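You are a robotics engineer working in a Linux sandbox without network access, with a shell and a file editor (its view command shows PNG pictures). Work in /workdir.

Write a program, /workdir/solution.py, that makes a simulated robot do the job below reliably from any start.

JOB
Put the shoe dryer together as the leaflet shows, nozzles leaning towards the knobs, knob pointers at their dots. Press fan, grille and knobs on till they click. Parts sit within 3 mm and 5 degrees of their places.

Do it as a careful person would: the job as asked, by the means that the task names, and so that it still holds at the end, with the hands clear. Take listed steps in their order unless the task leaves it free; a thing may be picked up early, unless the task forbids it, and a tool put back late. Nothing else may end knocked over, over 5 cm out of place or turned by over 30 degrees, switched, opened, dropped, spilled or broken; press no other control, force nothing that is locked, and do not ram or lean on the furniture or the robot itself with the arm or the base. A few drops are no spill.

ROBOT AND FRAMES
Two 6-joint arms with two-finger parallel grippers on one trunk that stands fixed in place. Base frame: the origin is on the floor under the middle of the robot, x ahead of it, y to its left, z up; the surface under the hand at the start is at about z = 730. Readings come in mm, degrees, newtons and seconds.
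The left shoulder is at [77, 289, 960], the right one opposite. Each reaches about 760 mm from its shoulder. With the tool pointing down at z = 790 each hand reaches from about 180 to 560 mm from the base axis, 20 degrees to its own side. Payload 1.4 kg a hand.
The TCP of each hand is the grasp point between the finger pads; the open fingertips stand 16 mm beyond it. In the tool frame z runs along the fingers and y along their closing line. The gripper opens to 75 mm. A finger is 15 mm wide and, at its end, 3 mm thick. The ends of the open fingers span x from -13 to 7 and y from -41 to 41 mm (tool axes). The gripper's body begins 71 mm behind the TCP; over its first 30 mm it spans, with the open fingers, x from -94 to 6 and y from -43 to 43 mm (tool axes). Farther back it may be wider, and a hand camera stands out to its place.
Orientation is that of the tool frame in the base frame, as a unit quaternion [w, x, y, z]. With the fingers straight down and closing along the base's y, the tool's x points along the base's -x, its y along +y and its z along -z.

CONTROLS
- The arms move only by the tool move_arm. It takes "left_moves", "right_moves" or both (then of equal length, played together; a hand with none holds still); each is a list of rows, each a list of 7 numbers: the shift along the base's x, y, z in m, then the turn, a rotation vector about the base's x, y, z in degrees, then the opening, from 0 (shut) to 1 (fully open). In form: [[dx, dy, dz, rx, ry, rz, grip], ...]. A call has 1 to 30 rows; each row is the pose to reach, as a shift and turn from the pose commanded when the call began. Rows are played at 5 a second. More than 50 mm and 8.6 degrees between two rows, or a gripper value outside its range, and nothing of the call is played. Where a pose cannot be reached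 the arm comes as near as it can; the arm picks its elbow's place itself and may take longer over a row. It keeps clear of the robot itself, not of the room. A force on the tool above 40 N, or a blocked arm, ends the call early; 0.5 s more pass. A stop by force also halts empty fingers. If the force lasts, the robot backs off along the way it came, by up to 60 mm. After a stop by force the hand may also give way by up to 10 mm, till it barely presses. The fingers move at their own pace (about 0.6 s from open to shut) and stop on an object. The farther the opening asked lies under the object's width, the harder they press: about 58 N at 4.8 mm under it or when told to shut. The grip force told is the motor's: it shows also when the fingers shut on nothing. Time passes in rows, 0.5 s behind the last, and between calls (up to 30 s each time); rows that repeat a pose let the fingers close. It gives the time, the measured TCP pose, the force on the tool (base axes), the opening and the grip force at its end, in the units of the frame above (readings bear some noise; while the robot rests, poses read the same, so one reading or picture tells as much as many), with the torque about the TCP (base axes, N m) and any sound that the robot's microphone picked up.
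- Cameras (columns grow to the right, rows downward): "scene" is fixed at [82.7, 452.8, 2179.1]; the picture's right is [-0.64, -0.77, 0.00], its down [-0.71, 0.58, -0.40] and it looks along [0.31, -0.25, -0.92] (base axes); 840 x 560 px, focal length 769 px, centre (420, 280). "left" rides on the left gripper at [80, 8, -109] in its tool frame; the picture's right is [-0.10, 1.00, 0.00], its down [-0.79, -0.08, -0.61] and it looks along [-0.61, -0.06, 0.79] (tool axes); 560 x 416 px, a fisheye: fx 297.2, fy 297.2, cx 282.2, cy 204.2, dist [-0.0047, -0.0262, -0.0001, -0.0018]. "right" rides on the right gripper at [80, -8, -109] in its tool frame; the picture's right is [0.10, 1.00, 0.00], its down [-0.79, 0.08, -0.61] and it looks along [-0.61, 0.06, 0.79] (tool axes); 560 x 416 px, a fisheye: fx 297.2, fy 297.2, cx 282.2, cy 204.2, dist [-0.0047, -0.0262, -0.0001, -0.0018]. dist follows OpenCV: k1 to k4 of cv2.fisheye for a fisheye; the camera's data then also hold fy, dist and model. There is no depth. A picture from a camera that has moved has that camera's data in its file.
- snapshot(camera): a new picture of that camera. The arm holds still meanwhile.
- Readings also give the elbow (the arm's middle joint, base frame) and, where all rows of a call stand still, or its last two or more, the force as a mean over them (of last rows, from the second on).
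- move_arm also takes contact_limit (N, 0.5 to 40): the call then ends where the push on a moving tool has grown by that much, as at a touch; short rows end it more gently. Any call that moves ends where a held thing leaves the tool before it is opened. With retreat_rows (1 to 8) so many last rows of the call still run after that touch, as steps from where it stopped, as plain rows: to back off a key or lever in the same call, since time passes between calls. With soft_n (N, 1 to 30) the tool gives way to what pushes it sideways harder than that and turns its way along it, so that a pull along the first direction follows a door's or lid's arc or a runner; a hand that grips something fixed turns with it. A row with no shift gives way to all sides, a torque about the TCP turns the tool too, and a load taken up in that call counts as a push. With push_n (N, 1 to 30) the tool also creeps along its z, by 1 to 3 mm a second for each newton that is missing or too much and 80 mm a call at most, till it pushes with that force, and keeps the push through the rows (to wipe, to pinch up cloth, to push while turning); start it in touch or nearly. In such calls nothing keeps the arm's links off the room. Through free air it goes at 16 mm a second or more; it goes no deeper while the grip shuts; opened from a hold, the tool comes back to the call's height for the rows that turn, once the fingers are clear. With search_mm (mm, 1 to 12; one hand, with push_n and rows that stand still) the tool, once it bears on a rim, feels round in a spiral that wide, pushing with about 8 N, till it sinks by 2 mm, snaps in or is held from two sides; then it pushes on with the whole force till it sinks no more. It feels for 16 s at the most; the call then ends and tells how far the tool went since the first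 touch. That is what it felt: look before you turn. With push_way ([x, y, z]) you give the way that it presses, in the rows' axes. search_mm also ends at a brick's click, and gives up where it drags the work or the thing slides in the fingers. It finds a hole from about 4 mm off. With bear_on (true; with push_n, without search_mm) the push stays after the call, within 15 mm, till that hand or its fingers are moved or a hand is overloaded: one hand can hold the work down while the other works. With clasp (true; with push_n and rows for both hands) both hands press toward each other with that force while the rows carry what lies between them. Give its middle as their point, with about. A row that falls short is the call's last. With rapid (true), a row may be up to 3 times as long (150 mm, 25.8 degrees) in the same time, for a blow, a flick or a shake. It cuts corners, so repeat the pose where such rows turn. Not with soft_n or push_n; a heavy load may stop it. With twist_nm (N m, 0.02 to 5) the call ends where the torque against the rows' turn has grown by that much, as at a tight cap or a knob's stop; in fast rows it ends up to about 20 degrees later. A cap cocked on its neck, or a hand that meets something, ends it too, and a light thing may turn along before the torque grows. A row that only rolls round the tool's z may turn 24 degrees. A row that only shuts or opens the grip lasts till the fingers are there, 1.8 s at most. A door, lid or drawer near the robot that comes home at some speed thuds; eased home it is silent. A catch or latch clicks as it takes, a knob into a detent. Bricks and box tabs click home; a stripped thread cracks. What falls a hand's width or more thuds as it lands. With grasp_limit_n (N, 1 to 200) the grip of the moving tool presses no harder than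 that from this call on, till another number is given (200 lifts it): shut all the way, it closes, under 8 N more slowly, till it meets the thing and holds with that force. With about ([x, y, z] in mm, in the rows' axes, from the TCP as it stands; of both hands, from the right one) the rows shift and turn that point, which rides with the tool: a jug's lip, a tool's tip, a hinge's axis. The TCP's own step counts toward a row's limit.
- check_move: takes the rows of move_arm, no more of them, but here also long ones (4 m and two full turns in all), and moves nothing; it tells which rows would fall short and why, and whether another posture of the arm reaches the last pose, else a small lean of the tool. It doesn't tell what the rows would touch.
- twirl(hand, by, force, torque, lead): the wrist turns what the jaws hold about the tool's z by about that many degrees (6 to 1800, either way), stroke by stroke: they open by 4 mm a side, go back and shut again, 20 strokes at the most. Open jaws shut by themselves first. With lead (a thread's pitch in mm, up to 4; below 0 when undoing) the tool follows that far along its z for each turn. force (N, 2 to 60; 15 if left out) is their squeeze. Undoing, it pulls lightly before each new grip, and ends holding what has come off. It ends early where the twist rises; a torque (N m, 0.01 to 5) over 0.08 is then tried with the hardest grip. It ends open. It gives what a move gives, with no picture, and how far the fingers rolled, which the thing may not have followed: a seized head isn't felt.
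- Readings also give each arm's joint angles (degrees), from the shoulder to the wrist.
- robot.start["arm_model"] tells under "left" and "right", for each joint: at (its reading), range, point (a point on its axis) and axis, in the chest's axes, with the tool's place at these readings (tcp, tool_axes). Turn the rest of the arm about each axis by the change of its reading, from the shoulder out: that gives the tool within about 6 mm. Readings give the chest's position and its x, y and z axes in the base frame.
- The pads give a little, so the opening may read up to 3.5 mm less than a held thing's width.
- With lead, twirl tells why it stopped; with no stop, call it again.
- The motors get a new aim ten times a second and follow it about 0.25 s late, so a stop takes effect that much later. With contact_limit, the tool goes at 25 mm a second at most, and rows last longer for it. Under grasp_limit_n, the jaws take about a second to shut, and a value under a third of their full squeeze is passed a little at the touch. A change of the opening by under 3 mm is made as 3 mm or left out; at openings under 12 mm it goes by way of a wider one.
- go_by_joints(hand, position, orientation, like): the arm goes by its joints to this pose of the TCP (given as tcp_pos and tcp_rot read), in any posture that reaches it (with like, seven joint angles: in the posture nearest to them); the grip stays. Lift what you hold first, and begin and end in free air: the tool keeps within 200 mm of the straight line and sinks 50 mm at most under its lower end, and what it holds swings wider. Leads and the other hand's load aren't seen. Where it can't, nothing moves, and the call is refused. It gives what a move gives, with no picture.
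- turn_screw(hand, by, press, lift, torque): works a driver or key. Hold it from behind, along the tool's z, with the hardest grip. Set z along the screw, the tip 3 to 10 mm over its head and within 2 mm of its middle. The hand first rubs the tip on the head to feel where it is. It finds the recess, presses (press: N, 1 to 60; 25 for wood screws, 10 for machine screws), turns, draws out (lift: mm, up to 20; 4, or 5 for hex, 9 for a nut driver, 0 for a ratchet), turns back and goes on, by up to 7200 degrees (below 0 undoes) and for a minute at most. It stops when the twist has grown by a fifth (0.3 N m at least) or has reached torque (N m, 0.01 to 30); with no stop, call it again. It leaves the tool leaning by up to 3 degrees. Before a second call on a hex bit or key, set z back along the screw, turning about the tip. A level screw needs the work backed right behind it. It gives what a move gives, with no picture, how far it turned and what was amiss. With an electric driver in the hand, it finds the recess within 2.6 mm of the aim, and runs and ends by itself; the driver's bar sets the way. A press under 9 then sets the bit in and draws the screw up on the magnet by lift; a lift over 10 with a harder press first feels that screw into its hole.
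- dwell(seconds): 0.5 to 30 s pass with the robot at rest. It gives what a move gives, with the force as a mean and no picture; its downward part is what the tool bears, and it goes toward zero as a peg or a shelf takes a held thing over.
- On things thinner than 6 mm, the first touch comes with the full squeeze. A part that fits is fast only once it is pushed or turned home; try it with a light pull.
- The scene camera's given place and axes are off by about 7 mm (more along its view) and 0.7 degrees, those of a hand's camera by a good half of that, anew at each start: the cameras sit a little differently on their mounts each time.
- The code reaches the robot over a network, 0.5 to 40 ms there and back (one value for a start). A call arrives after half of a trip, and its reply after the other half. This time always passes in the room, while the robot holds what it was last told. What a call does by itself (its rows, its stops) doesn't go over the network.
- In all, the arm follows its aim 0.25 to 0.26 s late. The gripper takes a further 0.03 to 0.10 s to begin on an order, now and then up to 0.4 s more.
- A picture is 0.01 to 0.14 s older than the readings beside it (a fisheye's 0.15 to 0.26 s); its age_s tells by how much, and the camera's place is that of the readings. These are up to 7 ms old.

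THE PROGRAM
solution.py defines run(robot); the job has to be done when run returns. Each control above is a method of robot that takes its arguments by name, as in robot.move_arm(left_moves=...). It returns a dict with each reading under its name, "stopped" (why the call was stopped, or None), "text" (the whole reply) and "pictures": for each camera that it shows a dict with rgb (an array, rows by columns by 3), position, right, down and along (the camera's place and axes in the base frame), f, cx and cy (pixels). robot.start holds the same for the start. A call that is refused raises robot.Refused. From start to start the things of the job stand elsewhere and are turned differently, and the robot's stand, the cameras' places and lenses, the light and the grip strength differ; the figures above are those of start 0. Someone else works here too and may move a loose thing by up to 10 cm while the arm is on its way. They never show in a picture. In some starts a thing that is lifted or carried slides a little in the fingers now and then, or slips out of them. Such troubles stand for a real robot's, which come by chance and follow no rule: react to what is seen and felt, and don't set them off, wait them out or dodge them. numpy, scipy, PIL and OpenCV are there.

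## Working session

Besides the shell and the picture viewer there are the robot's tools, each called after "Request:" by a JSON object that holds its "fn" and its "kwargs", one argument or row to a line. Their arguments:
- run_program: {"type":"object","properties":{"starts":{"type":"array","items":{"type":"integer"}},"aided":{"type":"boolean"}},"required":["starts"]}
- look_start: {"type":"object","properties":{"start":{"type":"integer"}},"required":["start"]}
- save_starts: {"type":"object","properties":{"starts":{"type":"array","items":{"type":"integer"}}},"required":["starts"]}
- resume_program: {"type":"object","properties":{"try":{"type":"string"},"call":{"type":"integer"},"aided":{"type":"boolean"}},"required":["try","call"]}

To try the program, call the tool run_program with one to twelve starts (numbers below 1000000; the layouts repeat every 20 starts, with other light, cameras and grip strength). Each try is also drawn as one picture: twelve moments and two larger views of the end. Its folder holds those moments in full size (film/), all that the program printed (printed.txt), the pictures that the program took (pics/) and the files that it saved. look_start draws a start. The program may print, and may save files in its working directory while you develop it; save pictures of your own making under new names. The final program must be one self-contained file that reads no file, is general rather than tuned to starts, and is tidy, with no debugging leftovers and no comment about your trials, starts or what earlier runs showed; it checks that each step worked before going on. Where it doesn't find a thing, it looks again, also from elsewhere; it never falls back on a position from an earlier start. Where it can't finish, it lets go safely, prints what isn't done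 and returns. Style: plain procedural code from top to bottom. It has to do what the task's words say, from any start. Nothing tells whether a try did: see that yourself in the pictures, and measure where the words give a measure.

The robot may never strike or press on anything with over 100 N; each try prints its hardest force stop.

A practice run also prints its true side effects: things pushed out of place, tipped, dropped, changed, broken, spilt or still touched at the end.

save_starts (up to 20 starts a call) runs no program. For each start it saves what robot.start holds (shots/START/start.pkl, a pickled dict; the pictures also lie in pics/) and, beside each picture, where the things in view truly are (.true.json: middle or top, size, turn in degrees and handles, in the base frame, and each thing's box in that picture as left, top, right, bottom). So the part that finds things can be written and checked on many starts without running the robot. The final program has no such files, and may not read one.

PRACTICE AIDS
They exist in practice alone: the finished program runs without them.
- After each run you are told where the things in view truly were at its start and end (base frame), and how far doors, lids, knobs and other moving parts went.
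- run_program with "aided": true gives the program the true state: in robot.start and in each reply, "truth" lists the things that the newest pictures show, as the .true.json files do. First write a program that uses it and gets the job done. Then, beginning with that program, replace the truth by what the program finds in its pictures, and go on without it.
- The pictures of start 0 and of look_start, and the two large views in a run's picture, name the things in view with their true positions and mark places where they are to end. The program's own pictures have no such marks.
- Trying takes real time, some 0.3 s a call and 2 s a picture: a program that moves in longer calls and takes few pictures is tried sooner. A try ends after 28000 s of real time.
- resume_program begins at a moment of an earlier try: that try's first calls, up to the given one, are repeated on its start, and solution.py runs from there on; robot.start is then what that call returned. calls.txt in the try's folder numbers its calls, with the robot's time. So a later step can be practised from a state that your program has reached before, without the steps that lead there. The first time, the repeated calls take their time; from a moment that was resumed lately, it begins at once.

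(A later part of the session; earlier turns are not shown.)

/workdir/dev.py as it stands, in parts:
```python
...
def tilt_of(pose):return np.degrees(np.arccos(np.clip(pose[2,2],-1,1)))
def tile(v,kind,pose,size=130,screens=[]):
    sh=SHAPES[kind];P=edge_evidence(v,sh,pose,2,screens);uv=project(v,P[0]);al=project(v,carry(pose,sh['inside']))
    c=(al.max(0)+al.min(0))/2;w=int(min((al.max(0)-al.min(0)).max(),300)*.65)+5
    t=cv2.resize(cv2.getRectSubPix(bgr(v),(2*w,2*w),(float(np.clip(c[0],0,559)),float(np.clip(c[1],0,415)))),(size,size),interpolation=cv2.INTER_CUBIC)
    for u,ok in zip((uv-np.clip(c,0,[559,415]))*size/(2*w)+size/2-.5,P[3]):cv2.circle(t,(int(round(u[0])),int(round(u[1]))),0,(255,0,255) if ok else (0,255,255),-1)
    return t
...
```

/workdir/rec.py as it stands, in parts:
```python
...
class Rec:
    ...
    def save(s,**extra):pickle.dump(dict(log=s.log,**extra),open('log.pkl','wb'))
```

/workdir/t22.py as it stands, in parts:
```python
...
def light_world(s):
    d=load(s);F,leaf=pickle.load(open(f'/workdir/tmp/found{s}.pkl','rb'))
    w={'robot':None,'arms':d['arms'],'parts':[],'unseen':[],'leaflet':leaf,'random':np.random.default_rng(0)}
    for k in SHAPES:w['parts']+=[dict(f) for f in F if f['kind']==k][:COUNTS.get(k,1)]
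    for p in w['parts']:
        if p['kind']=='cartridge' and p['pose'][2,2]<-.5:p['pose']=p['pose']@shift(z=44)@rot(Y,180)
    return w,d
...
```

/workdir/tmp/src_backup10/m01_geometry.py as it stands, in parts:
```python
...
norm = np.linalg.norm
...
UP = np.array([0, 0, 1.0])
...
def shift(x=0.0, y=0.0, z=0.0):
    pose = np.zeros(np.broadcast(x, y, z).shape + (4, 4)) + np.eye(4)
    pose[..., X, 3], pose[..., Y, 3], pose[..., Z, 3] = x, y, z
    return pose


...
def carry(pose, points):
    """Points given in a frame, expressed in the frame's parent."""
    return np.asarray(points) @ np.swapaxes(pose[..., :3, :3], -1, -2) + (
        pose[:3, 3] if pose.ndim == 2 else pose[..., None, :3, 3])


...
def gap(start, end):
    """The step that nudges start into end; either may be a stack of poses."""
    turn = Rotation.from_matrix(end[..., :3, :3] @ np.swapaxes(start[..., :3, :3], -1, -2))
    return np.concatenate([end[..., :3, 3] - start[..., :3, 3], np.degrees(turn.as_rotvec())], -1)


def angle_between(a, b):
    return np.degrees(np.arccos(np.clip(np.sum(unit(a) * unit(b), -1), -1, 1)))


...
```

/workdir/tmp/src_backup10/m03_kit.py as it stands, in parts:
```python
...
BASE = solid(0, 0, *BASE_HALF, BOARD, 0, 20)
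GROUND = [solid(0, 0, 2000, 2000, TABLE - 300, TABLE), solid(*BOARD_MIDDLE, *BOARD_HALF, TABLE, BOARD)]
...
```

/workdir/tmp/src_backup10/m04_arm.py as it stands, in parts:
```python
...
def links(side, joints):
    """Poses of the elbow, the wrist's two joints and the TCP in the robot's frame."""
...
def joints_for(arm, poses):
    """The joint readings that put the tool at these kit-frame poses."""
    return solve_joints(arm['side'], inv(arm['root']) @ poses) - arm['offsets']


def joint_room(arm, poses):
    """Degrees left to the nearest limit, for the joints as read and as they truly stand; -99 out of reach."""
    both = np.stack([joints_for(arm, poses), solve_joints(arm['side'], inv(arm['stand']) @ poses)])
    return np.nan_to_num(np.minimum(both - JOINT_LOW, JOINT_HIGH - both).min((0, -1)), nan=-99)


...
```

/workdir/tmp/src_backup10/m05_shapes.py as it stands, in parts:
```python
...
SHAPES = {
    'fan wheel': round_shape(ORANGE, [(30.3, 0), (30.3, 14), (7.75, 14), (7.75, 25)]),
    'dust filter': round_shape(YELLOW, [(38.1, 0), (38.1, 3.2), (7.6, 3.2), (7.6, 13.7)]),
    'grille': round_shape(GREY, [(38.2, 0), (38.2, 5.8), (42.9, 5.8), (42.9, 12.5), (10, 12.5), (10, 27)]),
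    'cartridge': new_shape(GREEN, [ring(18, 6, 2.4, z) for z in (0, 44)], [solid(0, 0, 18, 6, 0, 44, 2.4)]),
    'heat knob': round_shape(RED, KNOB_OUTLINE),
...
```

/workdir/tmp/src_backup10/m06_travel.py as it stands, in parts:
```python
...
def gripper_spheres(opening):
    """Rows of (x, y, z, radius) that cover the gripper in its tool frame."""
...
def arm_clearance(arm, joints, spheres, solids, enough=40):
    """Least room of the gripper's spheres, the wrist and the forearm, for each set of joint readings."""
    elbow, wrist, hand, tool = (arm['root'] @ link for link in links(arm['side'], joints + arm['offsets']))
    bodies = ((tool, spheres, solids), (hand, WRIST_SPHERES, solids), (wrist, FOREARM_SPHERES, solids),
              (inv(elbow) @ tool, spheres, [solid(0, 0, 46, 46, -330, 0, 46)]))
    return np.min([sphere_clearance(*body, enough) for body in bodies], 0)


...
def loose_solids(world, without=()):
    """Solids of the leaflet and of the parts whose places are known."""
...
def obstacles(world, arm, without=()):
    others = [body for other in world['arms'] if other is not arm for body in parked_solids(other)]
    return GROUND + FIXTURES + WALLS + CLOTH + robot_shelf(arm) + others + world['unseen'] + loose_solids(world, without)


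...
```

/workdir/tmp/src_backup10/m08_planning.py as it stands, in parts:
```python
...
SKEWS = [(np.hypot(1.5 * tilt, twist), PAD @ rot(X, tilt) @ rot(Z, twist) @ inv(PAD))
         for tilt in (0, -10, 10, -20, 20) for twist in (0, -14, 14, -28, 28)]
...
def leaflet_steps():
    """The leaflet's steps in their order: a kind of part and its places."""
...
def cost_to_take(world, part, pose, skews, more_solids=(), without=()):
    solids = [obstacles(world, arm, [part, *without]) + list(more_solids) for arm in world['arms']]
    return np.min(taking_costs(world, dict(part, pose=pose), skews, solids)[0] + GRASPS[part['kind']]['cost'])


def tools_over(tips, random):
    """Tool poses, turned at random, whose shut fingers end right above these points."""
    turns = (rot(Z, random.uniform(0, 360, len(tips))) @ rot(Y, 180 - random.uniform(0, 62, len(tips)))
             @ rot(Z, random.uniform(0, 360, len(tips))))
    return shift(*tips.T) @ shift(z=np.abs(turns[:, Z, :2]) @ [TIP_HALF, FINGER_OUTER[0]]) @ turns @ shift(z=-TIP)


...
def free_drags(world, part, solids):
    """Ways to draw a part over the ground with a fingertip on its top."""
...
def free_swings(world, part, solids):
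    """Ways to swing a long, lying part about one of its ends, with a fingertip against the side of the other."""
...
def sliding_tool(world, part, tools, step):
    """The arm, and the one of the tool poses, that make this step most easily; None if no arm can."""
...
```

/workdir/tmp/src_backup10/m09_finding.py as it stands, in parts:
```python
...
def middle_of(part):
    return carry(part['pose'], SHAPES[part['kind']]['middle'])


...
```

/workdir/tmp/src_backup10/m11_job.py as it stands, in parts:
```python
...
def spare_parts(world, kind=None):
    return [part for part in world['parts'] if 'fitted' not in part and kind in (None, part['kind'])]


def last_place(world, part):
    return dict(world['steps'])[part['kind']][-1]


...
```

```bash
cd /workdir && cat src/m03_kit.py; sed -n 1,140p src/m06_travel.py
```

```text
# ---------------------------------------------------------------- the base and its board

TABLE, BOARD = -69.0, -58.0
TABLE_FRONT = -230
BASE_HALF = (85, 140)
WELL_X, WELL_RADIUS = 21, 38.7
SOCKETS = [(x, y) for x in (49, -49) for y in (98, -98)]
SLOTS = [(17, 58), (17, -58)]
SHAFTS = {'heat knob': (-57, 32), 'timer knob': (-57, -32)}
HOLDERS = [(x, y) for x in (-6, 79) for y in (195, 270, 345)] + [(x, y) for x in (-6, 89) for y in (-215, -340)]
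HOLDER_TOP, HOLDER_OUTER, HOLDER_INNER = -38, (21.3, 25.3), (11.65, 15.66)
CRADLES = [(-106, 280.5), (-106, 345.7)]
CRADLE_TOP, CRADLE_OUTER, CRADLE_INNER = -46, (26.2, 14.5), (18.8, 6.6)
BOARD_MIDDLE, BOARD_HALF = (-35, 0), (160, 390)


def rectangle_edge(middle, half, z, count, brighter_outside):
    """Rows of (point, tangent) along a rectangle; the picture gets brighter to the tangent's right."""
    rows = []
    for way in np.array([[1, 0], [0, 1], [-1, 0], [0, -1]]):
        along = np.array([-way[1], way[0]])
        for t in (np.arange(count) + 0.5) / count * 2 - 1:
            x, y = middle + way * half + along * t * (np.array(half) - 3.5)
            rows.append([x, y, z, *(along if brighter_outside else -along), 0])
    return rows


def circle_edge(middle, radius, count, brighter_outside):
    sense = 1 if brighter_outside else -1
    return [[middle[0] + radius * np.cos(t), middle[1] + radius * np.sin(t), 0, -sense * np.sin(t), sense * np.cos(t), 0]
            for t in np.arange(count) * 2 * np.pi / count]


def kit_edges():
    rows = circle_edge((WELL_X, 0), WELL_RADIUS, 32, True) + rectangle_edge(BOARD_MIDDLE, BOARD_HALF, BOARD - 1, 24, False)
    for socket in SOCKETS:
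        rows += rectangle_edge(socket, (11.15, 15.15), 0, 4, True)
    for slot in SLOTS:
        rows += rectangle_edge(slot, (18.2, 6.2), 0, 4, True)
    for x, y in SHAFTS.values():
        rows += circle_edge((x, y), 14.35, 16, False) + circle_edge((x, y), 16.5, 16, True)
        rows += circle_edge((x + 21, y), 2.3, 4, True)
    for places, top, outer, inner in ((HOLDERS, HOLDER_TOP, HOLDER_OUTER, HOLDER_INNER),
                                      (CRADLES, CRADLE_TOP, CRADLE_OUTER, CRADLE_INNER)):
        for place in places:
            rows += rectangle_edge(place, outer, top, 3, False) + rectangle_edge(place, inner, top, 3, True)
    return np.array(rows)


KIT_EDGES = kit_edges()
BASE = solid(0, 0, *BASE_HALF, BOARD, 0, 20)
GROUND = [solid(0, 0, 2000, 2000, TABLE - 300, TABLE), solid(*BOARD_MIDDLE, *BOARD_HALF, TABLE, BOARD)]
WALLS = [solid(0, 940, 2000, 300, TABLE, 1500), solid(900, 0, 300, 2000, TABLE, 1500)]
CLOTH = moved(shift(135, -535) @ rot(Z, -58), [solid(0, 0, 120, 55, TABLE, TABLE + 35, 45)])
FIXTURES = ([BASE] + [solid(*at, *HOLDER_OUTER, BOARD, HOLDER_TOP) for at in HOLDERS]
            + [solid(*at, *CRADLE_OUTER, BOARD, CRADLE_TOP) for at in CRADLES])
HOLES = ([solid(*at, 11, 15, -30, 9) for at in SOCKETS] + [solid(*at, 18, 6, -30, 9) for at in SLOTS]
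         + [solid(WELL_X, 0, WELL_RADIUS, WELL_RADIUS, -45, 9, WELL_RADIUS)])
WELL_WALLS = [body for turn in range(0, 360, 45)
              for body in moved(shift(WELL_X) @ rot(Z, turn), [solid(WELL_RADIUS + 20, 0, 20, 30, BOARD, 0)])]


def around(solids, point):
    """The solids as they matter for a part at this point: in the well, its walls stand for the base."""
    if norm((point - HOLES[-1][0][:3, 3])[:2]) > 20:
        return solids
    return [body for body in solids if body is not BASE] + WELL_WALLS


def match_top(view):
    """Camera pose from matching the pattern of the base's top in the picture."""
    cell, size = 2.0, 170
    x, y = (np.indices((2 * size + 1, 2 * size + 1)) - size) * cell
    pixels = project(view, np.stack([x, y, 0 * x], -1))
    seen = sample(view['open'], pixels) > 0.99
    top = sample(view['rgb'].min(2), pixels)
    top = np.where(seen, top, np.percentile(top[seen], 75)).astype(np.float32)
    x, y = (np.indices((105, 161)) - np.array([52, 80])[:, None, None]) * cell
    best = -1, view['pose']
    for yaw in range(-12, 13, 3):
        for scale in (0.88, 0.94, 1, 1.06, 1.12):
            points = carry(rot(Z, -yaw), np.stack([x, y, 0 * x - 1], -1)) / scale
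            pattern = (distance_to(BASE, points) < 0) & np.all([distance_to(hole, points) > 0 for hole in HOLES], 0)
            _, score, _, (column, row) = cv2.minMaxLoc(
                cv2.matchTemplate(top, pattern.astype(np.float32), cv2.TM_CCOEFF_NORMED))
            if score > best[0]:
                pose = rot(Z, -yaw) @ shift(-(row + 52 - size) * cell, -(column + 80 - size) * cell) @ view['pose']
                pose[:3, 3] /= scale
                best = score, pose
    return best[1]


def fit_camera(view, reaches, screens, edges=KIT_EDGES, prior=spread(15, 4)):
    """Move the view's pose until the kit's edges fall on the picture's; gives information and edges matched."""
    start = view['pose']
    edges = edges[~hidden(start[:3, 3], edges[:, :3], screens, 2)]
    edges = edges[(edges[:, Z] == 0) | ~hidden(start[:3, 3], edges[:, :3], [BASE], 2)]
    for reach in reaches:
        pixels, normals, slopes = edge_geometry(view, edges[:, :3], edges[:, 3:])
        offsets = np.arange(-reach - 1.25, reach + 1.3, 0.5)
        colours = sample(view['rgb'], pixels[:, None] + offsets[:, None] * normals[:, None])
        profile = np.where(edges[:, Z, None] == 0, colours.min(2), colours[..., 0])
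        offsets = (offsets[3:] + offsets[:-3]) / 2
        found, strength = best_peak(profile[:, 3:] - profile[:, :-3], offsets, np.exp(-0.5 * (offsets / reach) ** 2))
        in_view = sample(view['open'], pixels) > 0.99
        use = in_view & (strength > 7)
        rows = -motion_rows(edges[use, :3], slopes[use], view['pose'][:3, 3])
        step, information = robust_step(rows, found[use], reach / 4, prior, gap(view['pose'], start))
        view['pose'] = nudge(view['pose'], step)
    matched = int(np.sum(np.abs(found[use] - rows @ step) < 0.5))
    return information, matched, matched / max(in_view.sum(), 1)


def find_base(view, random):
    """Give the view the pose at which most of the kit's edges match, trying from guesses round the pattern's match."""
    guess, fits = match_top(view), []
    for step in np.vstack([np.zeros(6), random.normal(0, [10, 10, 15, 3, 3, 3], (150, 6))]):
        trial = dict(view, pose=nudge(np.eye(4), step) @ guess)
        fits.append((fit_camera(trial, (8, 5, 3, 2, 1.5), [])[1:], trial['pose']))
        (_, share), best = max(fits, key=lambda fit: fit[0])
        guess = best if share > 0.2 else guess
        if share > 0.55:
            break
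    view['pose'] = best if share > 0.4 else view['pose']
# ---------------------------------------------------------------- keeping clear and getting about

HAND_SPHERES = np.array([[x, y, -70, 16] for x in (-81, -56, -31, -7) for y in (-31, -10, 10, 31)]
                        + [[-44, 0, -105, 34], [-44, 0, -135, 36], [-44, 0, -168, 55]]
                        + [[82, y, -121, 21.5] for y in (-8, 8)] + [[x, 0, -122, 15] for x in (-5, 15, 35, 55)], float)
WRIST_SPHERES = np.array([[-42, 0, 0, 42], [-72, 0, 0, 42]], float)
FOREARM_SPHERES = np.array([[0, 0, -back, 50] for back in range(0, 201, 50)] + [[0, 0, -FOREARM, 65]])
LIFTS = (0, 8, 18, 32)
IN_REACH = solid(15, 0, 15 - TABLE_FRONT, 480, -999, 999)
AIM = unit(np.array([-0.3, 0, 0.95]))


def gripper_spheres(opening):
    """Rows of (x, y, z, radius) that cover the gripper in its tool frame."""
    rows = []
    for z in (14.5, 9, 3, -4, -12, -21, -32, -45, -58):
        front, back, inner, outer = (np.interp(-z, -FINGER_Z, sizes)
                                     for sizes in (FINGER_FRONT, FINGER_BACK, FINGER_INNER, FINGER_OUTER))
        radius = (outer - inner) / 2
        for x in np.linspace(back + radius, front - radius, int((front - back) / (5 + radius)) + 2):
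            rows += [[x, side * (opening / 2 + inner + radius), z, radius] for side in (1, -1)]
    heels = [[x, side * (opening / 2 + 18), -59, 12] for x in (-85, -1) for side in (1, -1)]
    return np.vstack([rows, heels, HAND_SPHERES])


def sphere_clearance(poses, spheres, solids, enough=40):
    """Least room between the spheres, carried by each pose, and the solids."""
    middle = (spheres[:, :3].max(0) + spheres[:, :3].min(0)) / 2
    span = np.max(norm(spheres[:, :3] - middle, axis=1) + spheres[:, 3])
    centres, hubs = carry(poses, spheres[:, :3]), carry(poses, [middle])[:, 0]
    room = np.full(len(poses), float(enough))
    for body in solids:
        near = np.flatnonzero(distance_to(body, hubs) - span < np.maximum(room, 0) - 1e9 * (room < -8))
        if len(near):
            room[near] = np.minimum(room[near], np.min(distance_to(body, centres[near]) - spheres[:, 3], 1))
    return room


def arm_clearance(arm, joints, spheres, solids, enough=40):
    """Least room of the gripper's spheres, the wrist and the forearm, for each set of joint readings."""
    elbow, wrist, hand, tool = (arm['root'] @ link for link in links(arm['side'], joints + arm['offsets']))
    bodies = ((tool, spheres, solids), (hand, WRIST_SPHERES, solids), (wrist, FOREARM_SPHERES, solids),
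              (inv(elbow) @ tool, spheres, [solid(0, 0, 46, 46, -330, 0, 46)]))
    return np.min([sphere_clearance(*body, enough) for body in bodies], 0)


def robot_shelf(arm):
    columns = [solid(COLUMN[X], side * COLUMN[Y], 60, 60, 860, 1010, 60) for side in (1, -1)]
    return moved(arm['stand'], [solid(0, 0, 178, 448, 783, 870)] + columns)


def parking(arm):
    return np.array([62.0 * arm['side'], -20, 120, 65, 0, 0])


def loose_solids(world, without=()):
    """Solids of the leaflet and of the parts whose places are known."""
    solids = list(world['leaflet'])
    for part in world['parts']:
        if not any(part is other for other in without):
            solids += moved(part['pose'], SHAPES[part['kind']]['solids'])
    return solids


def parked_solids(arm):
    _, wrist, hand, tool = (arm['root'] @ link for link in links(arm['side'], parking(arm) + arm['offsets']))
    return (moved(wrist, [solid(0, 0, 55, 55, -300, 50)]) + moved(hand, [solid(-57, 0, 57, 42, -42, 42)])
            + moved(tool, [solid(8, 0, 108, 55, -220, 20)]))


def obstacles(world, arm, without=()):
    others = [body for other in world['arms'] if other is not arm for body in parked_solids(other)]
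    return GROUND + FIXTURES + WALLS + CLOTH + robot_shelf(arm) + others + world['unseen'] + loose_solids(world, without)


def load_spheres(arm):
    """The gripper's spheres as it is now, with those of the part it holds."""
    spheres = gripper_spheres(arm['width'])
    if arm['held'] is None:
        return spheres
    load = SHAPES[arm['held']['kind']]['spheres']
    return np.vstack([spheres, np.column_stack([carry(arm['in hand'], load[:, :3]), load[:, 3]])])


def level_routes(arm, start, goal):
    """Routes on which the tool keeps to a level and to a straight line, as far as the joints allow."""
    shares = np.linspace(0, 1, 5)
    tools = tool_pose(arm, start + np.outer(shares, goal - start))
    line, routes = np.linspace(tools[0, :3, 3], tools[-1, :3, 3], len(shares)), []
    for level in range(60, 261, 40):
        tools[:, :3, 3] = np.maximum(line, [-999, -999, level])
        routes.append([start, *joints_for(arm, tools[joint_room(arm, tools) > 2]), goal])
    return routes


def drop_risk(arm, route):
    """How long a route takes, weighted by how easily a part that slips out on it would bounce out of reach."""
    path = np.vstack([route[:1]] + [np.linspace(a, b, 7)[1:] for a, b in zip(route, route[1:])])
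    points = tool_pose(arm, path)[:, :3, 3]
    times = np.maximum(np.abs(np.diff(path, axis=0)).max(1) / 9, norm(np.diff(points, axis=0), axis=1) / 42)
    heights = np.maximum(points[1:, Z], 60) - TABLE
    return times @ ((heights / 350) ** 2 + np.exp(np.minimum(distance_to(IN_REACH, points[1:]) / (20 + 0.45 * heights), 0.5)))


def lowered(arm, route, is_free, random):
    """The route, bent bit by bit towards the least risk for a carried part."""
    route = route[:1] + [point for a, b in zip(route, route[1:]) if np.any(a != b)
                         for point in np.linspace(a, b, int(np.abs(b - a).max() / 20) + 2)[1:]]
    for _ in range(60 * (len(route) - 2)):
        k = random.integers(1, len(route) - 1)
        joints = route[k] + random.random() * ((route[k - 1] + route[k + 1]) / 2 - route[k]) + random.normal(0, 2, 6)
        tool = shift(*random.normal([0, 0, -12], 16)) @ tool_pose(arm, joints)
        way = [route[k - 1], joints_for(arm, tool), route[k + 1]]
        if (joint_room(arm, tool) > 3 and drop_risk(arm, way) < drop_risk(arm, route[k - 1:k + 2]) - 0.01
                and is_free(*way[:2], 8) and is_free(*way[1:], 8)):
            route[k] = way[1]
    return route


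def travel(world, arm, goal, margins=(14, 7)):
    """Take the arm to the goal joint readings along a way that keeps the first of the margins it can. True if it got there."""
    solids, spheres, start = obstacles(world, arm, [arm['held']]), load_spheres(arm), arm['joints']
    ends = tool_pose(arm, np.array([start, goal]))[:, :3, 3]
    at_ends = arm_clearance(arm, np.array([start, goal]), spheres, solids)
    known = {}

    def is_free(a, b, more=0):
        key = a.tobytes(), b.tobytes(), more
        if key not in known:
            path = np.linspace(a, b, int(np.abs(b - a) @ [1, 1, 0.8, 0.5, 0.4, 0.3] / 1.2) + 2)
            away = norm(tool_pose(arm, path)[:, None, :3, 3] - ends, axis=2)
            needed = np.minimum(margins[0] + more, np.min(at_ends - 1.5 + (0.12 + more / 100) * away, 1))
            known[key] = np.all(arm_clearance(arm, path, spheres, solids) > needed)
        return known[key]

    raised = [[end - [0, lift, 0, 0, 0, 0] for lift in LIFTS] for end in (start, goal)]
    routes = sorted(([start, a, b, goal] for a in raised[0] for b in raised[1]), key=lambda r: -r[1][1] - r[2][1])
    up, down = ([end] + [joints_for(arm, tool) for tool in shift(z=np.arange(35.0, 141, 35)) @ tool_pose(arm, end)
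                         if joint_room(arm, tool) > 2] for end in (start, goal))
    routes += [up[:a + 1] + down[b::-1] for a in range(len(up)) for b in range(len(down)) if a + b]
```

```bash
cd /workdir && cat src/m10_handling.py
```

```text
# ---------------------------------------------------------------- taking and putting

HOVER = 4
FEELING_FORCE = 4
ENTERED = 2.6
ASTRAY = 9


def load_pose(arm):
    return tool_now(arm) @ arm['in hand']


def still_held(world, arm):
    """Whether the fingers still have their part; if not, it is looked for below them."""
    if arm['held'] is not None and arm['width'] < 5:
        part, arm['held'] = arm['held'], None
        note('LOST', None, part['kind'], None, load_pose(arm)[:3, 3])  # DBG
        forget(world, part)
        straight(world, arm, shift(z=30) @ tool_now(arm))
        look_for_missing(world, load_pose(arm)[:3, 3])
    return arm['held'] is not None


def let_go(world, arm, move):
    """Loosen the fingers, so that the part comes to rest between them, then open them and draw the hand back."""
    for opening in (arm['width'] + 6, max(move['room'], arm['width'] + 12)):
        set_opening(world, arm, opening)
    arm['held'] = None
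    straight(world, arm, tool_now(arm) @ shift(z=-move['back']), 8)


def play_in_grip(move):
    """How far a part may sit off the planned grasp: more if it is taken askew, or if it rocks on a nozzle's bend."""
    rocking = (move['part']['kind'] == 'nozzle') * (1 if abs(move['grasp'][Y, Y]) < 0.5 else 0.2)
    return HOLDING + np.maximum(TWISTING * min(move['skew'], 20) / 20, ROCKING * rocking)


def holds_after(move, error):
    """How a part may sit in fingers that shut with this error at the pads: straightened, or still askew in part or whole."""
    askew = gap(np.eye(4), inv(PAD) @ inv(move['skewing']) @ PAD)
    return [PAD @ error @ nudge(np.eye(4), share * askew) @ inv(PAD) @ inv(move['grasp']) for share in (0, 0.5, 1)]


def take(world, move):
    """Pick a part up. True if it is in the fingers."""
    arm, part, grasp = move['arm'], move['part'], move['grasp']
    use_arm(world, arm)
    set_opening(world, arm, move['gape'])
    tool = part['pose'] @ grasp @ move['skewing']
    if travel(world, arm, joints_for(arm, tool @ shift(z=-move['back']))):
        if not check_part(world, arm, part):
            return False
        tool = part['pose'] @ grasp @ move['skewing']
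        if straight(world, arm, tool @ shift(z=-9), 9) and settle(world, arm, tool, -tool[:3, Z], 0.8):
            x, _, z, _, pitch, _ = gap(PAD, inv(tool_now(arm)) @ tool @ PAD)
            set_opening(world, arm, 0)
            note('shut', None, part['kind'], None, arm['width'], move['width'], [x, z, pitch], arm['force'])  # DBG
            if -6.5 < arm['width'] - move['width'] < 5:
                holds = holds_after(move, shift(x, 0, z) @ rot(Y, pitch))
                arm['held'], arm['in hand'], arm['play'] = part, holds[0], play_in_grip(move)
                arm['other holds'] = holds if move['skew'] else []
                straight(world, arm, shift(z=lift_from(part['pose'])) @ tool, 6)
                if still_held(world, arm):
                    check_load(world, arm)
                return arm['held'] is part
            part.setdefault('bad grasps', []).append(grasp)
        set_opening(world, arm, move['gape'])
        straight(world, arm, tool @ shift(z=-move['back']))
    note('MISSED', None, part['kind'], None)  # DBG
    part.setdefault('missed by ' + arm['name'], []).append(tool)
    find_again(world, part)
    return False


def slide(world, move):
    """Move a part over the ground with a fingertip, pressed on its top or pushing at its side."""
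    arm, part, step = move['arm'], move['part'], move['step']
    note('SLIDE', None, part['kind'], None, arm['name'], middle_of(part), step, move['press'], move['tool'][:3, Z], len(getattr(world['robot'], 'log', [])))  # DBG
    use_arm(world, arm)
    set_opening(world, arm, 0)
    before, part['slides'] = middle_of(part), part.get('slides', 0) + 1
    if not travel(world, arm, joints_for(arm, shift(z=LIFT) @ move['tool'])) or not check_part(world, arm, part):
        return
    tool = shift(*middle_of(part) - before) @ move['tool']
    if straight(world, arm, shift(z=4) @ tool, 6):
        shares = np.concatenate([np.zeros(5), np.linspace(0, 1, int(norm(step) / 4) + 2), np.ones(2)])
        tools = shift(*np.outer(shares, step).T) @ tool
        forces = move['press'] * (np.outer(shares > 0, 0.5 * unit(step)) - np.outer(np.minimum(np.arange(len(shares)) / 4, 1), UP))
        path = [joints + leaning(arm, joints, force, at[:3, 3]) for joints, force, at in zip(joints_near(arm, tools), forces, tools)]
        if all(play(world, arm, path[first:first + 30], first > 0) for first in range(0, len(path), 30)):
            part['pose'] = move['change'] @ part['pose']
        note('slid', None, part['kind'], None, gap(tools[-1], tool_now(arm)), arm['force'])  # DBG
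    straight(world, arm, shift(z=LIFT) @ tool_now(arm), 6)
    find_again(world, part)


def bear(world, arm, pose, force, heading=(0, 0, 0), rows=4):
    """Send the held part to a pose, leaning so that it bears there with this force (N).

    heading: the way that it is to move, against which the joints' friction is made up for.
    """
    tool = pose @ inv(arm['in hand'])
    joints = joints_near(arm, tool)
    ahead = np.clip((joints_near(arm, shift(*np.multiply(4, heading)) @ tool) - joints) / 0.3, -1, 1)
    aim = joints + leaning(arm, joints, force, pose[:3, 3]) + SLACK * ahead
    return play(world, arm, np.linspace(arm['aim'], aim, rows + 1)[1:], True) and arm['width'] > 5


def ease_off(world, arm):
    bear(world, arm, load_pose(arm), 0 * UP)


def has_sunk(depths):
    return depths[-1] > np.median(depths[:max(len(depths) // 3, 1)]) + ENTERED


def leeway(spot, sunk):
    """How far to the side a part may get and still be over its place; a stack of ducts leans along with a spigot in it."""
    return ASTRAY * (2 if sunk and spot['depth'] == SPIGOT else 1)


def feel_in(world, arm, spot, strokes):
    """Slide and twist the held part to and fro on the rim till it sinks, and follow it down. Gives its depths."""
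    rim, centre = spot['pose'][Z, 3] + spot['depth'], np.zeros(3)
    drag = FEELING_FORCE * (0.15 if spot['depth'] == SPIGOT else 0.3)
    depths, end, idle = [rim - load_pose(arm)[Z, 3]], np.zeros(3), 0
    most_twist = 0 if spot['clicks'] else np.clip(joint_room(arm, tool_now(arm)) - 1, 0, 4.5)
    while depths[-1] < spot['depth'] - 1.8 and len(depths) < strokes + 9:
        sunk = has_sunk(depths)
        if idle > (strokes if abs(depths[0]) < ENTERED and not sunk else 4):
            break
        angle = np.radians(204 * len(depths) + 7 * strokes)
        way = np.array([np.cos(angle), np.sin(angle), 0])
        follows = not idle and (sunk or depths[-1] > ENTERED)
        twist = (-1) ** len(depths) * np.clip(0.5 * len(depths) - 1.5, 0, most_twist)
        twist = np.clip(gap(spot['pose'], load_pose(arm))[5], -most_twist, most_twist) if sunk or follows else twist
        height = max(spot['depth'] - (depths[-1] + 6 if sunk or follows else depths[0] + 1), -1)
        aim = shift(*centre[:2], height) @ nudge(spot['pose'], [0, 0, 0, 0, 0, twist])
        if follows:
            going = bear(world, arm, aim, -FEELING_FORCE * UP, -UP, 3)
        else:
            radius = 1.5 if sunk else min(2.05 + 0.15 * len(depths), 4.2)
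            going = bear(world, arm, shift(*radius * way) @ aim, drag * way - FEELING_FORCE * UP, way, 5)
            last, end = end, gap(spot['pose'], load_pose(arm))[:3] * [1, 1, 0]
            if idle and not sunk:
                centre = np.clip(centre - 0.15 * (last + end), -3.5, 3.5)
                drag = np.clip(drag + 0.08 * (radius - (end - last) @ way / 2), 0, 0.5 * FEELING_FORCE)
        depths.append(rim - load_pose(arm)[Z, 3])
        note('  stroke', None, len(depths), None, depths[-1], gap(spot['pose'], load_pose(arm))[[0, 1, 3, 4, 5]], arm['force'], drag, centre[:2])  # DBG
        idle = 0 if has_sunk(depths) and depths[-1] > max(depths[:-1]) + 0.8 else idle + 1
        if not going or norm(end) > leeway(spot, has_sunk(depths)):
            break
    return depths


def hover(world, arm, spot):
    """Hold the part just above a place, going by pictures of both. False if that can't be done as it is held."""
    solids = around(obstacles(world, arm, [arm['held']]), spot['pose'][:3, 3])
    for _ in range(2):
        if not check_load(world, arm) and spot['depth']:
            return False
        end = spot['pose'] @ inv(arm['in hand'])
        tool = shift(z=spot['depth'] + spot['neck'] + HOVER) @ end
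        away, stations = gap(tool_now(arm), tool), np.array([tool, end])
        if (norm(away[3:]) > 25 or joint_room(arm, stations).min() < 0
                or arm_clearance(arm, joints_for(arm, stations), gripper_spheres(arm['width']), solids).min() < -4):
            note('NO ROOM', None, arm['held']['kind'], None, away, joint_room(arm, stations))  # DBG
            return False
        far = norm(away) > 12 or norm(away[3:]) > 5
        if (far and not straight(world, arm, shift(z=6) @ tool, 6)) or not settle(world, arm, tool):
            return False
    return True


def correct_depth(arm, higher):
    """The held part was felt to be so much higher than thought: shift it along the line of sight, as no picture can."""
    sight = unit(carry(arm['in hand'], SHAPES[arm['held']['kind']]['middle']) - arm['mount'][:3, 3])
    rise = (tool_now(arm)[:3, :3] @ sight)[Z]
    note('correct', None, arm['held']['kind'], None, higher, rise)  # DBG
    if abs(rise) > 0.5:
        arm['in hand'] = shift(*sight * higher / rise) @ arm['in hand']


def insert(world, arm, spot):
    """Get the held part into its hole or onto its shaft. True if it went in."""
    for strokes in (10, 16, 17, 18, 19):
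        if not hover(world, arm, spot):
            return False
        on_rim = shift(z=spot['depth'] - 1) @ spot['pose']
        bear(world, arm, on_rim, 0 * UP, -UP, 3 + spot['neck'] // 3)
        bear(world, arm, on_rim, -FEELING_FORCE * UP, -UP, 3)
        note('landed', None, arm['held']['kind'], None, gap(on_rim, load_pose(arm)), arm['force'])  # DBG
        if load_pose(arm)[Z, 3] > on_rim[Z, 3] - 4:
            look(world, arm)
            note('loaded', None, arm['held']['kind'], None, gap(on_rim, load_pose(arm)))  # DBG
        depths, spot['tried'] = feel_in(world, arm, spot, strokes), True
        sunk = has_sunk(depths) or depths[-1] > np.clip(spot['depth'] - 3, 3.5, 11)
        too_deep = depths[-1] > spot['depth'] + 7
        beside = too_deep or norm(gap(spot['pose'], load_pose(arm))[:2]) > leeway(spot, sunk)
        if arm['width'] > 5 and sunk and not beside:
            return True
        ease_off(world, arm)
        raised = shift(z=12 + spot['neck'] + max(depths[-1], 0)) @ tool_now(arm)
        if arm['width'] < 5 or not straight(world, arm, raised, 4) or too_deep:
            return False
        if not beside and not -1.5 < np.median(depths) < 4:
            correct_depth(arm, np.clip(np.median(depths), -6, 6))
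    return False


def set_pointer(world, arm, spot):
    """Turn the knob on its shaft till the pointer shows at its dot. True if it does."""
    for _ in range(5):
        check_load(world, arm)
        error = gap(spot['pose'], load_pose(arm))[5]
        note('pointer', None, arm['held']['kind'], None, error, arm['held']['pointer seen'])  # DBG
        if arm['held']['pointer seen'] and abs(error) < 1.2:
            return True
        bear(world, arm, spot['pose'] @ rot(Z, -0.3 * np.sign(error)), -2 * UP, rows=3 + int(abs(error) / 5))
    return False


def pressing_force(arm, spot, newtons):
    """A downward force, slanted just enough that the wrist's joints don't yield so far as to count as blocked."""
    joints = joints_near(arm, spot['pose'] @ inv(arm['in hand']))
    wrist = np.transpose([leaning(arm, joints, way, spot['pose'][:3, 3])[3:5] for way in np.eye(3)])
    yielding = -newtons * wrist[:, Z]
    sideways = np.linalg.lstsq(wrist[:, :2], np.clip(yielding, -9, 9) - yielding, rcond=None)[0]
    return np.append(sideways * min(0.33 * newtons / (norm(sideways) + 1e-9), 1), -newtons)


def press_home(world, arm, spot):
    """Press the held part down, harder and harder, till it clicks. True if it did."""
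    for hardest in (26, 29, 31):
        for force in range(8, 41, 3):
            if 'snap' in world['heard'] or arm['force'][Z] > hardest - 1.5 or load_pose(arm)[Z, 3] < spot['pose'][Z, 3] - 12:
                break
            going = bear(world, arm, spot['pose'], pressing_force(arm, spot, force), -UP, 3)
            note('  press', None, force, None, gap(spot['pose'], load_pose(arm)), arm['force'], world['heard'])  # DBG
            if not going:
                break
        bear(world, arm, spot['pose'], 0 * UP, rows=8)
        if 'snap' in world['heard']:
            return True
        grip_anew(world, arm, spot)
        if arm['held']['kind'].endswith('knob') and not set_pointer(world, arm, spot):
            break
    return False


def grip_anew(world, arm, spot):
    """Loosen the fingers, so that the part rights itself in its place, and grip it there."""
    ease_off(world, arm)
    set_opening(world, arm, arm['width'] + 9)
    settle(world, arm, shift(z=1) @ spot['pose'] @ inv(arm['in hand']), within=0.8)
    set_opening(world, arm, 0)


def put(world, move):
    """Bring the held part to its place and let it go there. False if it is still in the fingers, or lost."""
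    arm, part, spot = move['arm'], move['part'], move['to']
    above = shift(z=max(lift_from(spot['pose']), spot['depth'] + 18)) @ spot['pose'] @ inv(arm['in hand'])
    if joint_room(arm, above) < 0 or not travel(world, arm, joints_for(arm, above)):
        return False
    world['heard'] = []
    if spot['depth']:
        done = insert(world, arm, spot)
        if done and spot['clicks']:
            if load_pose(arm)[Z, 3] > spot['pose'][Z, 3] + 3.5:
                grip_anew(world, arm, spot)
            done = (not part['kind'].endswith('knob') or set_pointer(world, arm, spot)) and press_home(world, arm, spot)
    else:
        done = hover(world, arm, spot) and bear(world, arm, shift(z=-1) @ spot['pose'], -1.5 * UP, -UP)
    if not done:
        straight(world, arm, above, 6)
        return False
    ease_off(world, arm)
    let_go(world, arm, move)
    part.update(pose=spot['rest'], information=spread(3, 3))
    return True
```

```bash
cd /workdir && cat > t88.py <<'E'
"""why no plan for the short duct behind the base in layout 12"""
from dev import *
import dev
from t22 import light_world
w,d=light_world(12);w['time']=0;w['steps']=leaflet_steps();w['t0']=time.time()
for a in w['arms']:a['held']=None
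for p in w['parts']:print(p['kind'],middle_of(p).round(),round(tilt_of(p['pose'])),p['pose'][:3,2].round(2))
for b in w['leaflet']:print(b[0].round(2),b[1:])
for a in w['arms']:print(a['name'],a['root'][:3,3].round())
lo=min(spare_parts(w,'long duct'),key=lambda p:norm(middle_of(p)[:2]-[172,45]));lo['pose']=shift(-75,-210,-58)
A=min(spare_parts(w,'short duct'),key=lambda p:norm(middle_of(p)[:2]-[189,98]));B=[p for p in spare_parts(w,'short duct') if p is not A][0]
goal=last_place(w,A)
for stage in (0,1):
    if stage:B['pose']=shift(-23.9,65.8)@B['pose']
    print('stage',stage,'A now',cost_to_take(w,A,A['pose'],SKEWS),'B now',cost_to_take(w,B,B['pose'],SKEWS))
    solids=obstacles(w,w['arms'][0],[A]);t=time.time()
    slides=free_drags(w,A,solids)+free_swings(w,A,solids)
    for s in slides:
        c0=cost_to_take(w,A,s['change']@A['pose'],SKEWS[:1]);c1=cost_to_take(w,A,s['change']@A['pose'],[k for k in SKEWS if k[0]<22]) if np.isinf(c0) else c0
        if np.isfinite(c1):
            way=sliding_tool(w,A,s['tools'],s['step'])
            print(' ',s['press'],s['step'].round(),round(gap(np.eye(4),s['change'])[5]),round(c0,1),round(c1,1),None if way is None else way[0]['name'])
    print(len(slides),time.time()-t)
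E
OMP_NUM_THREADS=1 python3 t88.py; ls runs/038_start132/pics | wc -l
```

```text
fan wheel [-139. -159.  -49.] 1 [-0.01 -0.01  1.  ]
dust filter [-180. -368.  -53.] 1 [ 0.01 -0.02  1.  ]
grille [-164.  183.  -50.] 0 [-0.    0.01  1.  ]
cartridge [-160.  268.  -37.] 2 [ 0.02 -0.03  1.  ]
cartridge [-55. 308. -37.] 2 [-0.02 -0.02  1.  ]
heat knob [-155.   88.  -50.] 3 [-0.01 -0.05  1.  ]
timer knob [-132.  -85.  -50.] 0 [0. 0. 1.]
long duct [170.  45. -19.] 0 [ 0. -0.  1.]
long duct [ 44. 261. -29.] 76 [0.42 0.88 0.24]
long duct [ 12. 334. -16.] 55 [-0.76  0.31  0.57]
long duct [-56. 484. -56.] 90 [ 0.87 -0.5  -0.  ]
short duct [207. 225. -56.] 90 [ 0.73 -0.69  0.01]
short duct [189.  98. -56.] 90 [ 0.97 -0.24  0.01]
nozzle [ -25. -292.  -11.] 1 [-0.01  0.01  1.  ]
nozzle [ 168. -189.  -21.] 1 [-0.01  0.    1.  ]
nozzle [ 246. -320.  -52.] 123 [ 0.69 -0.47 -0.54]
nozzle [  15. -182.   -9.] 7 [0.   0.12 0.99]
[[  0.88   0.15   0.46 312.68]
 [ -0.13   0.99  -0.07 188.57]
 [ -0.46   0.     0.89  61.8 ]
 [  0.     0.     0.     1.  ]] (array([  3. , 211. , 148.5]), 0.0)
[[  0.93   0.15  -0.34 385.75]
 [ -0.14   0.99   0.05 177.6 ]
 [  0.34   0.     0.94  32.02]
 [  0.     0.     0.     1.  ]] (array([  4. , 205. , 107.5]), 0.0)
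left [-527.   65. -810.]
right [-534.   55. -801.]
stage 0 A now inf B now inf
  4 [-24.  66.   0.] 0 inf 2.6 None
49 15.010533571243286
stage 1 A now inf B now 2.3053536054875927
  4 [-18. 103.   0.] 0 2.0 2.0 None
  4 [-26. 148.   0.] 0 1.6 1.6 None
  4 [-24.  66.   0.] 0 inf 2.6 None
53 16.745906591415405
526
```

```bash
cd /workdir && cat > t89.py <<'E'
from dev import *
import dev
from t22 import light_world
w,d=light_world(12);w['time']=0;w['steps']=leaflet_steps();w['t0']=time.time()
for a in w['arms']:a['held']=None
lo=min(spare_parts(w,'long duct'),key=lambda p:norm(middle_of(p)[:2]-[172,45]));lo['pose']=shift(-75,-210,-58)
A=min(spare_parts(w,'short duct'),key=lambda p:norm(middle_of(p)[:2]-[189,98]));B=[p for p in spare_parts(w,'short duct') if p is not A][0]
B['pose']=shift(-23.9,65.8)@B['pose']
for arm in w['arms']:
    print(arm['name'],'shoulder',(arm['root']@links(arm['side'],np.zeros(6))[0])[:3,3].round())
    solids=obstacles(w,arm,[A])
    pts=carry(A['pose'],SHAPES[A['kind']]['skin']);top=pts[:,2].max()
    ax=A['pose'][:3,2]
    for off in (-30,-20,-10,0,10,20,30):
        tips=np.tile(np.append((middle_of(A)+off*ax)[:2],top),(30000,1))
        tools=tools_over(tips,w['random'])
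        room=joint_room(arm,tools);ok=room>3
        if not ok.any():print(off,'no reach');continue
        T=tools[ok];J=joints_for(arm,T)
        cl=arm_clearance(arm,J,gripper_spheres(0),solids)
        k=cl.argmax()
        names={'base':[BASE],'leaf':w['leaflet'],'ground':GROUND,'parts':loose_solids(w,[A])[2:]}
        print(off,ok.sum(),'clear>3:',(cl>3).sum(),'best',cl.max().round(1),'room',room[ok][k].round(1),'axis',T[k,:3,2].round(2),{n:arm_clearance(arm,J[k:k+1],gripper_spheres(0),s)[0].round(1) for n,s in names.items()},'least slant',angle_between(T[:,:3,2],-UP).min().round())
E
OMP_NUM_THREADS=1 python3 t89.py; sed -n 1,110p src/m04_arm.py
```

```text
left shoulder [-451.  357.  416.]
-30 616 clear>3: 10 best 8.7 room 12.7 axis [ 0.67 -0.46 -0.59] {'base': np.float64(11.7), 'leaf': np.float64(40.0), 'ground': np.float64(27.9), 'parts': np.float64(31.1)} least slant 40.0
-20 453 clear>3: 5 best 9.1 room 8.3 axis [ 0.68 -0.43 -0.59] {'base': np.float64(10.2), 'leaf': np.float64(40.0), 'ground': np.float64(25.2), 'parts': np.float64(32.5)} least slant 44.0
-10 267 clear>3: 12 best 10.5 room 3.9 axis [ 0.72 -0.35 -0.6 ] {'base': np.float64(10.5), 'leaf': np.float64(40.0), 'ground': np.float64(27.9), 'parts': np.float64(40.0)} least slant 47.0
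0 121 clear>3: 9 best 10.7 room 6.9 axis [ 0.77 -0.32 -0.55] {'base': np.float64(10.7), 'leaf': np.float64(40.0), 'ground': np.float64(22.3), 'parts': np.float64(33.4)} least slant 51.0
10 48 clear>3: 5 best 7.6 room 6.2 axis [ 0.83 -0.17 -0.54] {'base': np.float64(7.6), 'leaf': np.float64(37.9), 'ground': np.float64(21.6), 'parts': np.float64(40.0)} least slant 54.0
20 6 clear>3: 0 best 1.3 room 3.3 axis [ 0.84 -0.21 -0.5 ] {'base': np.float64(1.3), 'leaf': np.float64(29.5), 'ground': np.float64(2.2), 'parts': np.float64(28.5)} least slant 60.0
30 no reach
right shoulder [-466. -242.  424.]
-30 49 clear>3: 0 best -8.3 room 3.5 axis [ 0.83  0.28 -0.49] {'base': np.float64(-36.8), 'leaf': np.float64(40.0), 'ground': np.float64(-8.3), 'parts': np.float64(40.0)} least slant 54.0
-20 12 clear>3: 0 best -20.5 room 3.8 axis [ 0.85  0.14 -0.52] {'base': np.float64(-20.5), 'leaf': np.float64(40.0), 'ground': np.float64(6.1), 'parts': np.float64(40.0)} least slant 58.0
-10 no reach
0 no reach
10 no reach
20 no reach
30 no reach
# ---------------------------------------------------------------- the arms

SIDES = {'left': 1, 'right': -1}
JOINT_LOW = np.array([-148, -88, 34, -88, -88, -118.0])
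JOINT_HIGH = np.array([148, 118, 175, 88, 88, 118.0])
COLUMN = (60, 300, 960)
SHOULDER, UPPER_ARM, FOREARM, ELBOW_BEND, WRIST = 20, 264, 252.24, 13.76, 74
TCP = np.array([44, 0, 166.3])
FULL_OPENING = 75
DOWN = rot(Y, 180)
CALIBRATION_SPREAD = np.array([200, 200, 10, 0.5, 0.5, 3] + [3.0] * 6 + [4.0] * 3 + [0.35] * 3)
FINGER_ERROR = np.array([0.45, 0.25, 1.0])
MODEL_ERROR = inv(spread(0.6, 0.13))
STIFFNESS = np.radians([80, 80, 80, 10, 10, 10])
SLACK = np.array([0.2, 0.45, 0.5, 0.4, 0.2, 0.3])


def links(side, joints):
    """Poses of the elbow, the wrist's two joints and the TCP in the robot's frame."""
    a = np.moveaxis(np.asarray(joints, float), -1, 0)
    elbow = (shift(COLUMN[X], side * COLUMN[Y], COLUMN[Z]) @ rot(Z, a[0]) @ shift(x=SHOULDER)
             @ rot(Y, a[1]) @ shift(z=UPPER_ARM))
    wrist = elbow @ rot(Y, a[2] - ELBOW_BEND) @ shift(z=FOREARM)
    hand = wrist @ rot(Y, a[3] + ELBOW_BEND) @ shift(z=WRIST)
    return elbow, wrist, hand, hand @ rot(X, a[4]) @ rot(Z, a[5]) @ shift(*TCP)


def tool_pose(arm, joints):
    """Where the tool truly is in the kit frame when the joints read so."""
    return arm['root'] @ links(arm['side'], joints + arm['offsets'])[-1]


def solve_joints(side, poses):
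    """Joint angles for tool poses in the robot's frame; NaN where the arm is too short."""
    hand = poses[..., :3, 3] - poses[..., :3, :3] @ TCP - np.multiply(COLUMN, [1, side, 1])
    yaw = np.degrees(np.arctan2(hand[..., Y], hand[..., X]))
    local = rot(Z, -yaw) @ poses
    pitch = np.arctan2(local[..., X, Z], local[..., Z, Z]) % (2 * np.pi)
    swing = -np.degrees(np.arcsin(np.clip(local[..., Y, Z], -1, 1)))
    roll = np.degrees(np.arctan2(local[..., Y, X], local[..., Y, Y]))
    out = np.hypot(hand[..., X], hand[..., Y]) - SHOULDER - WRIST * np.sin(pitch)
    up = hand[..., Z] - WRIST * np.cos(pitch)
    cosine = (out ** 2 + up ** 2 - UPPER_ARM ** 2 - FOREARM ** 2) / (2 * UPPER_ARM * FOREARM)
    bend = np.arccos(np.where(np.abs(cosine) < 1, cosine, np.nan))
    lift = np.degrees(np.arctan2(out, up) - np.arctan2(FOREARM * np.sin(bend), UPPER_ARM + FOREARM * np.cos(bend)))
    elbow = np.degrees(bend) + ELBOW_BEND
    return np.stack([yaw, lift, elbow, np.degrees(pitch) - lift - elbow, swing, roll], -1)


def joints_for(arm, poses):
    """The joint readings that put the tool at these kit-frame poses."""
    return solve_joints(arm['side'], inv(arm['root']) @ poses) - arm['offsets']


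def joint_room(arm, poses):
    """Degrees left to the nearest limit, for the joints as read and as they truly stand; -99 out of reach."""
    both = np.stack([joints_for(arm, poses), solve_joints(arm['side'], inv(arm['stand']) @ poses)])
    return np.nan_to_num(np.minimum(both - JOINT_LOW, JOINT_HIGH - both).min((0, -1)), nan=-99)


def note_readings(world, reply):
    """Keep the readings; the joint angles are worked out from the tool's pose, which is read more finely."""
    for arm in world['arms']:
        hand, side = arm['name'], arm['side']
        q = reply[hand + '_joint angles']
        w, x, y, z = reply[hand + '_tcp_rot']
        coarse = np.array([-side * q[0], q[1], q[3], q[4], -side * (q[5] - 90), -side * q[6]])
        fine = solve_joints(side, frame(Rotation.from_quat([x, y, z, w]).as_matrix(), reply[hand + '_tcp_pos']))
        arm['joints'] = fine if np.abs(fine - coarse).max() < 2 else coarse
        arm['width'] = reply[hand + '_gripper_width']
        arm['force'] = np.array(reply.get(hand + '_mean force', reply[hand + '_ft_force']))
    world['time'] = reply['time']
    return reply


def tool_now(arm):
    """The tool's pose, put right by what the arm's last picture showed."""
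    return arm['drift'] @ tool_pose(arm, arm['joints'])


def joints_near(arm, poses):
    """As joints_for, for poses close to where the arm's last picture was taken."""
    return joints_for(arm, inv(arm['drift']) @ poses)


def camera_pose(picture):
    axes = np.transpose([picture['right'], picture['down'], picture['along']])
    return frame(Rotation.from_matrix(axes).as_matrix(), picture['position'])


def set_calibration(arm, values):
    arm['calibration'] = values
    arm['root'] = inv(nudge(arm['kit guess'], values[:6]))
    arm['offsets'] = values[6:12]
    arm['mount'] = nudge(arm['given mount'], values[12:])
    usual = np.array([-15 * arm['side'], 40, 80, 55, 0, 0])
    read = arm['root'] @ links(arm['side'], usual)[-1]
    arm['stand'] = shift(*gap(read, tool_pose(arm, usual))[:3]) @ arm['root']


def new_world(robot):
    world = {'robot': robot, 'arms': [{'name': hand, 'side': side} for hand, side in SIDES.items()], 'parts': [],
             'unseen': [], 'leaflet': [], 'heard': [], 'random': np.random.default_rng(0), 'steps': leaflet_steps()}
    note_readings(world, robot.start)
    for arm in world['arms']:
        arm['given mount'] = inv(links(arm['side'], arm['joints'])[-1]) @ camera_pose(robot.start['pictures'][arm['name']])
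        arm['aim'] = arm['joints']
        arm['kit guess'] = shift(470, 0, 730 - TABLE)
        arm['opening'], arm['sightings'], arm['held'], arm['drift'] = FULL_OPENING, [], None, np.eye(4)
        arm['tcp seen'] = []
```

```bash
cd /workdir && ls runs/038_start132/film; ls runs/038_start132/pics | head -70 | tr '\n' ' '; python3 - <<'E'
from PIL import Image
import glob
F=sorted(glob.glob('/workdir/runs/038_start132/film/*.png'))
F=[f for f in F][:12]
W=Image.new('RGB',(1280,900))
for k,f in enumerate(F):
    im=Image.open(f);s=im.size[0]/840
    W.paste(im.crop((int(230*s),int(170*s),int(470*s),int(395*s))).resize((320,300)),(k%4*320,k//4*300))
W.save('/workdir/tmp/v.png');print(F,im.size)
E
```

```text
00_0s.png
01_57s.png
02_99s.png
03_206s.png
04_380s.png
05_524s.png
06_799s.png
07_1057s.png
08_1308s.png
09_1608s.png
10_1877s.png
11_2315s.png
000_left.json 000_left.png 000_right.json 000_right.png 000_scene.json 000_scene.png 005_left.json 005_left.png 008_left.json 008_left.png 010_left.json 010_left.png 013_left.json 013_left.png 015_left.json 015_left.png 017_left.json 017_left.png 020_left.json 020_left.png 024_right.json 024_right.png 027_right.json 027_right.png 029_right.json 029_right.png 032_right.json 032_right.png 034_right.json 034_right.png 037_right.json 037_right.png 039_right.json 039_right.png 047_left.json 047_left.png 050_left.json 050_left.png 052_left.json 052_left.png 055_left.json 055_left.png 057_left.json 057_left.png 059_left.json 059_left.png 062_left.json 062_left.png 064_left.json 064_left.png 066_left.json 066_left.png 070_left.json 070_left.png 074_right.json 074_right.png 076_right.json 076_right.png 078_right.json 078_right.png 081_right.json 081_right.png 083_right.json 083_right.png 085_right.json 085_right.png 088_right.json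 088_right.png 090_right.json 090_right.png ['/workdir/runs/038_start132/film/00_0s.png', '/workdir/runs/038_start132/film/01_57s.png', '/workdir/runs/038_start132/film/02_99s.png', '/workdir/runs/038_start132/film/03_206s.png', '/workdir/runs/038_start132/film/04_380s.png', '/workdir/runs/038_start132/film/05_524s.png', '/workdir/runs/038_start132/film/06_799s.png', '/workdir/runs/038_start132/film/07_1057s.png', '/workdir/runs/038_start132/film/08_1308s.png', '/workdir/runs/038_start132/film/09_1608s.png', '/workdir/runs/038_start132/film/10_1877s.png', '/workdir/runs/038_start132/film/11_2315s.png'] (640, 400)
```

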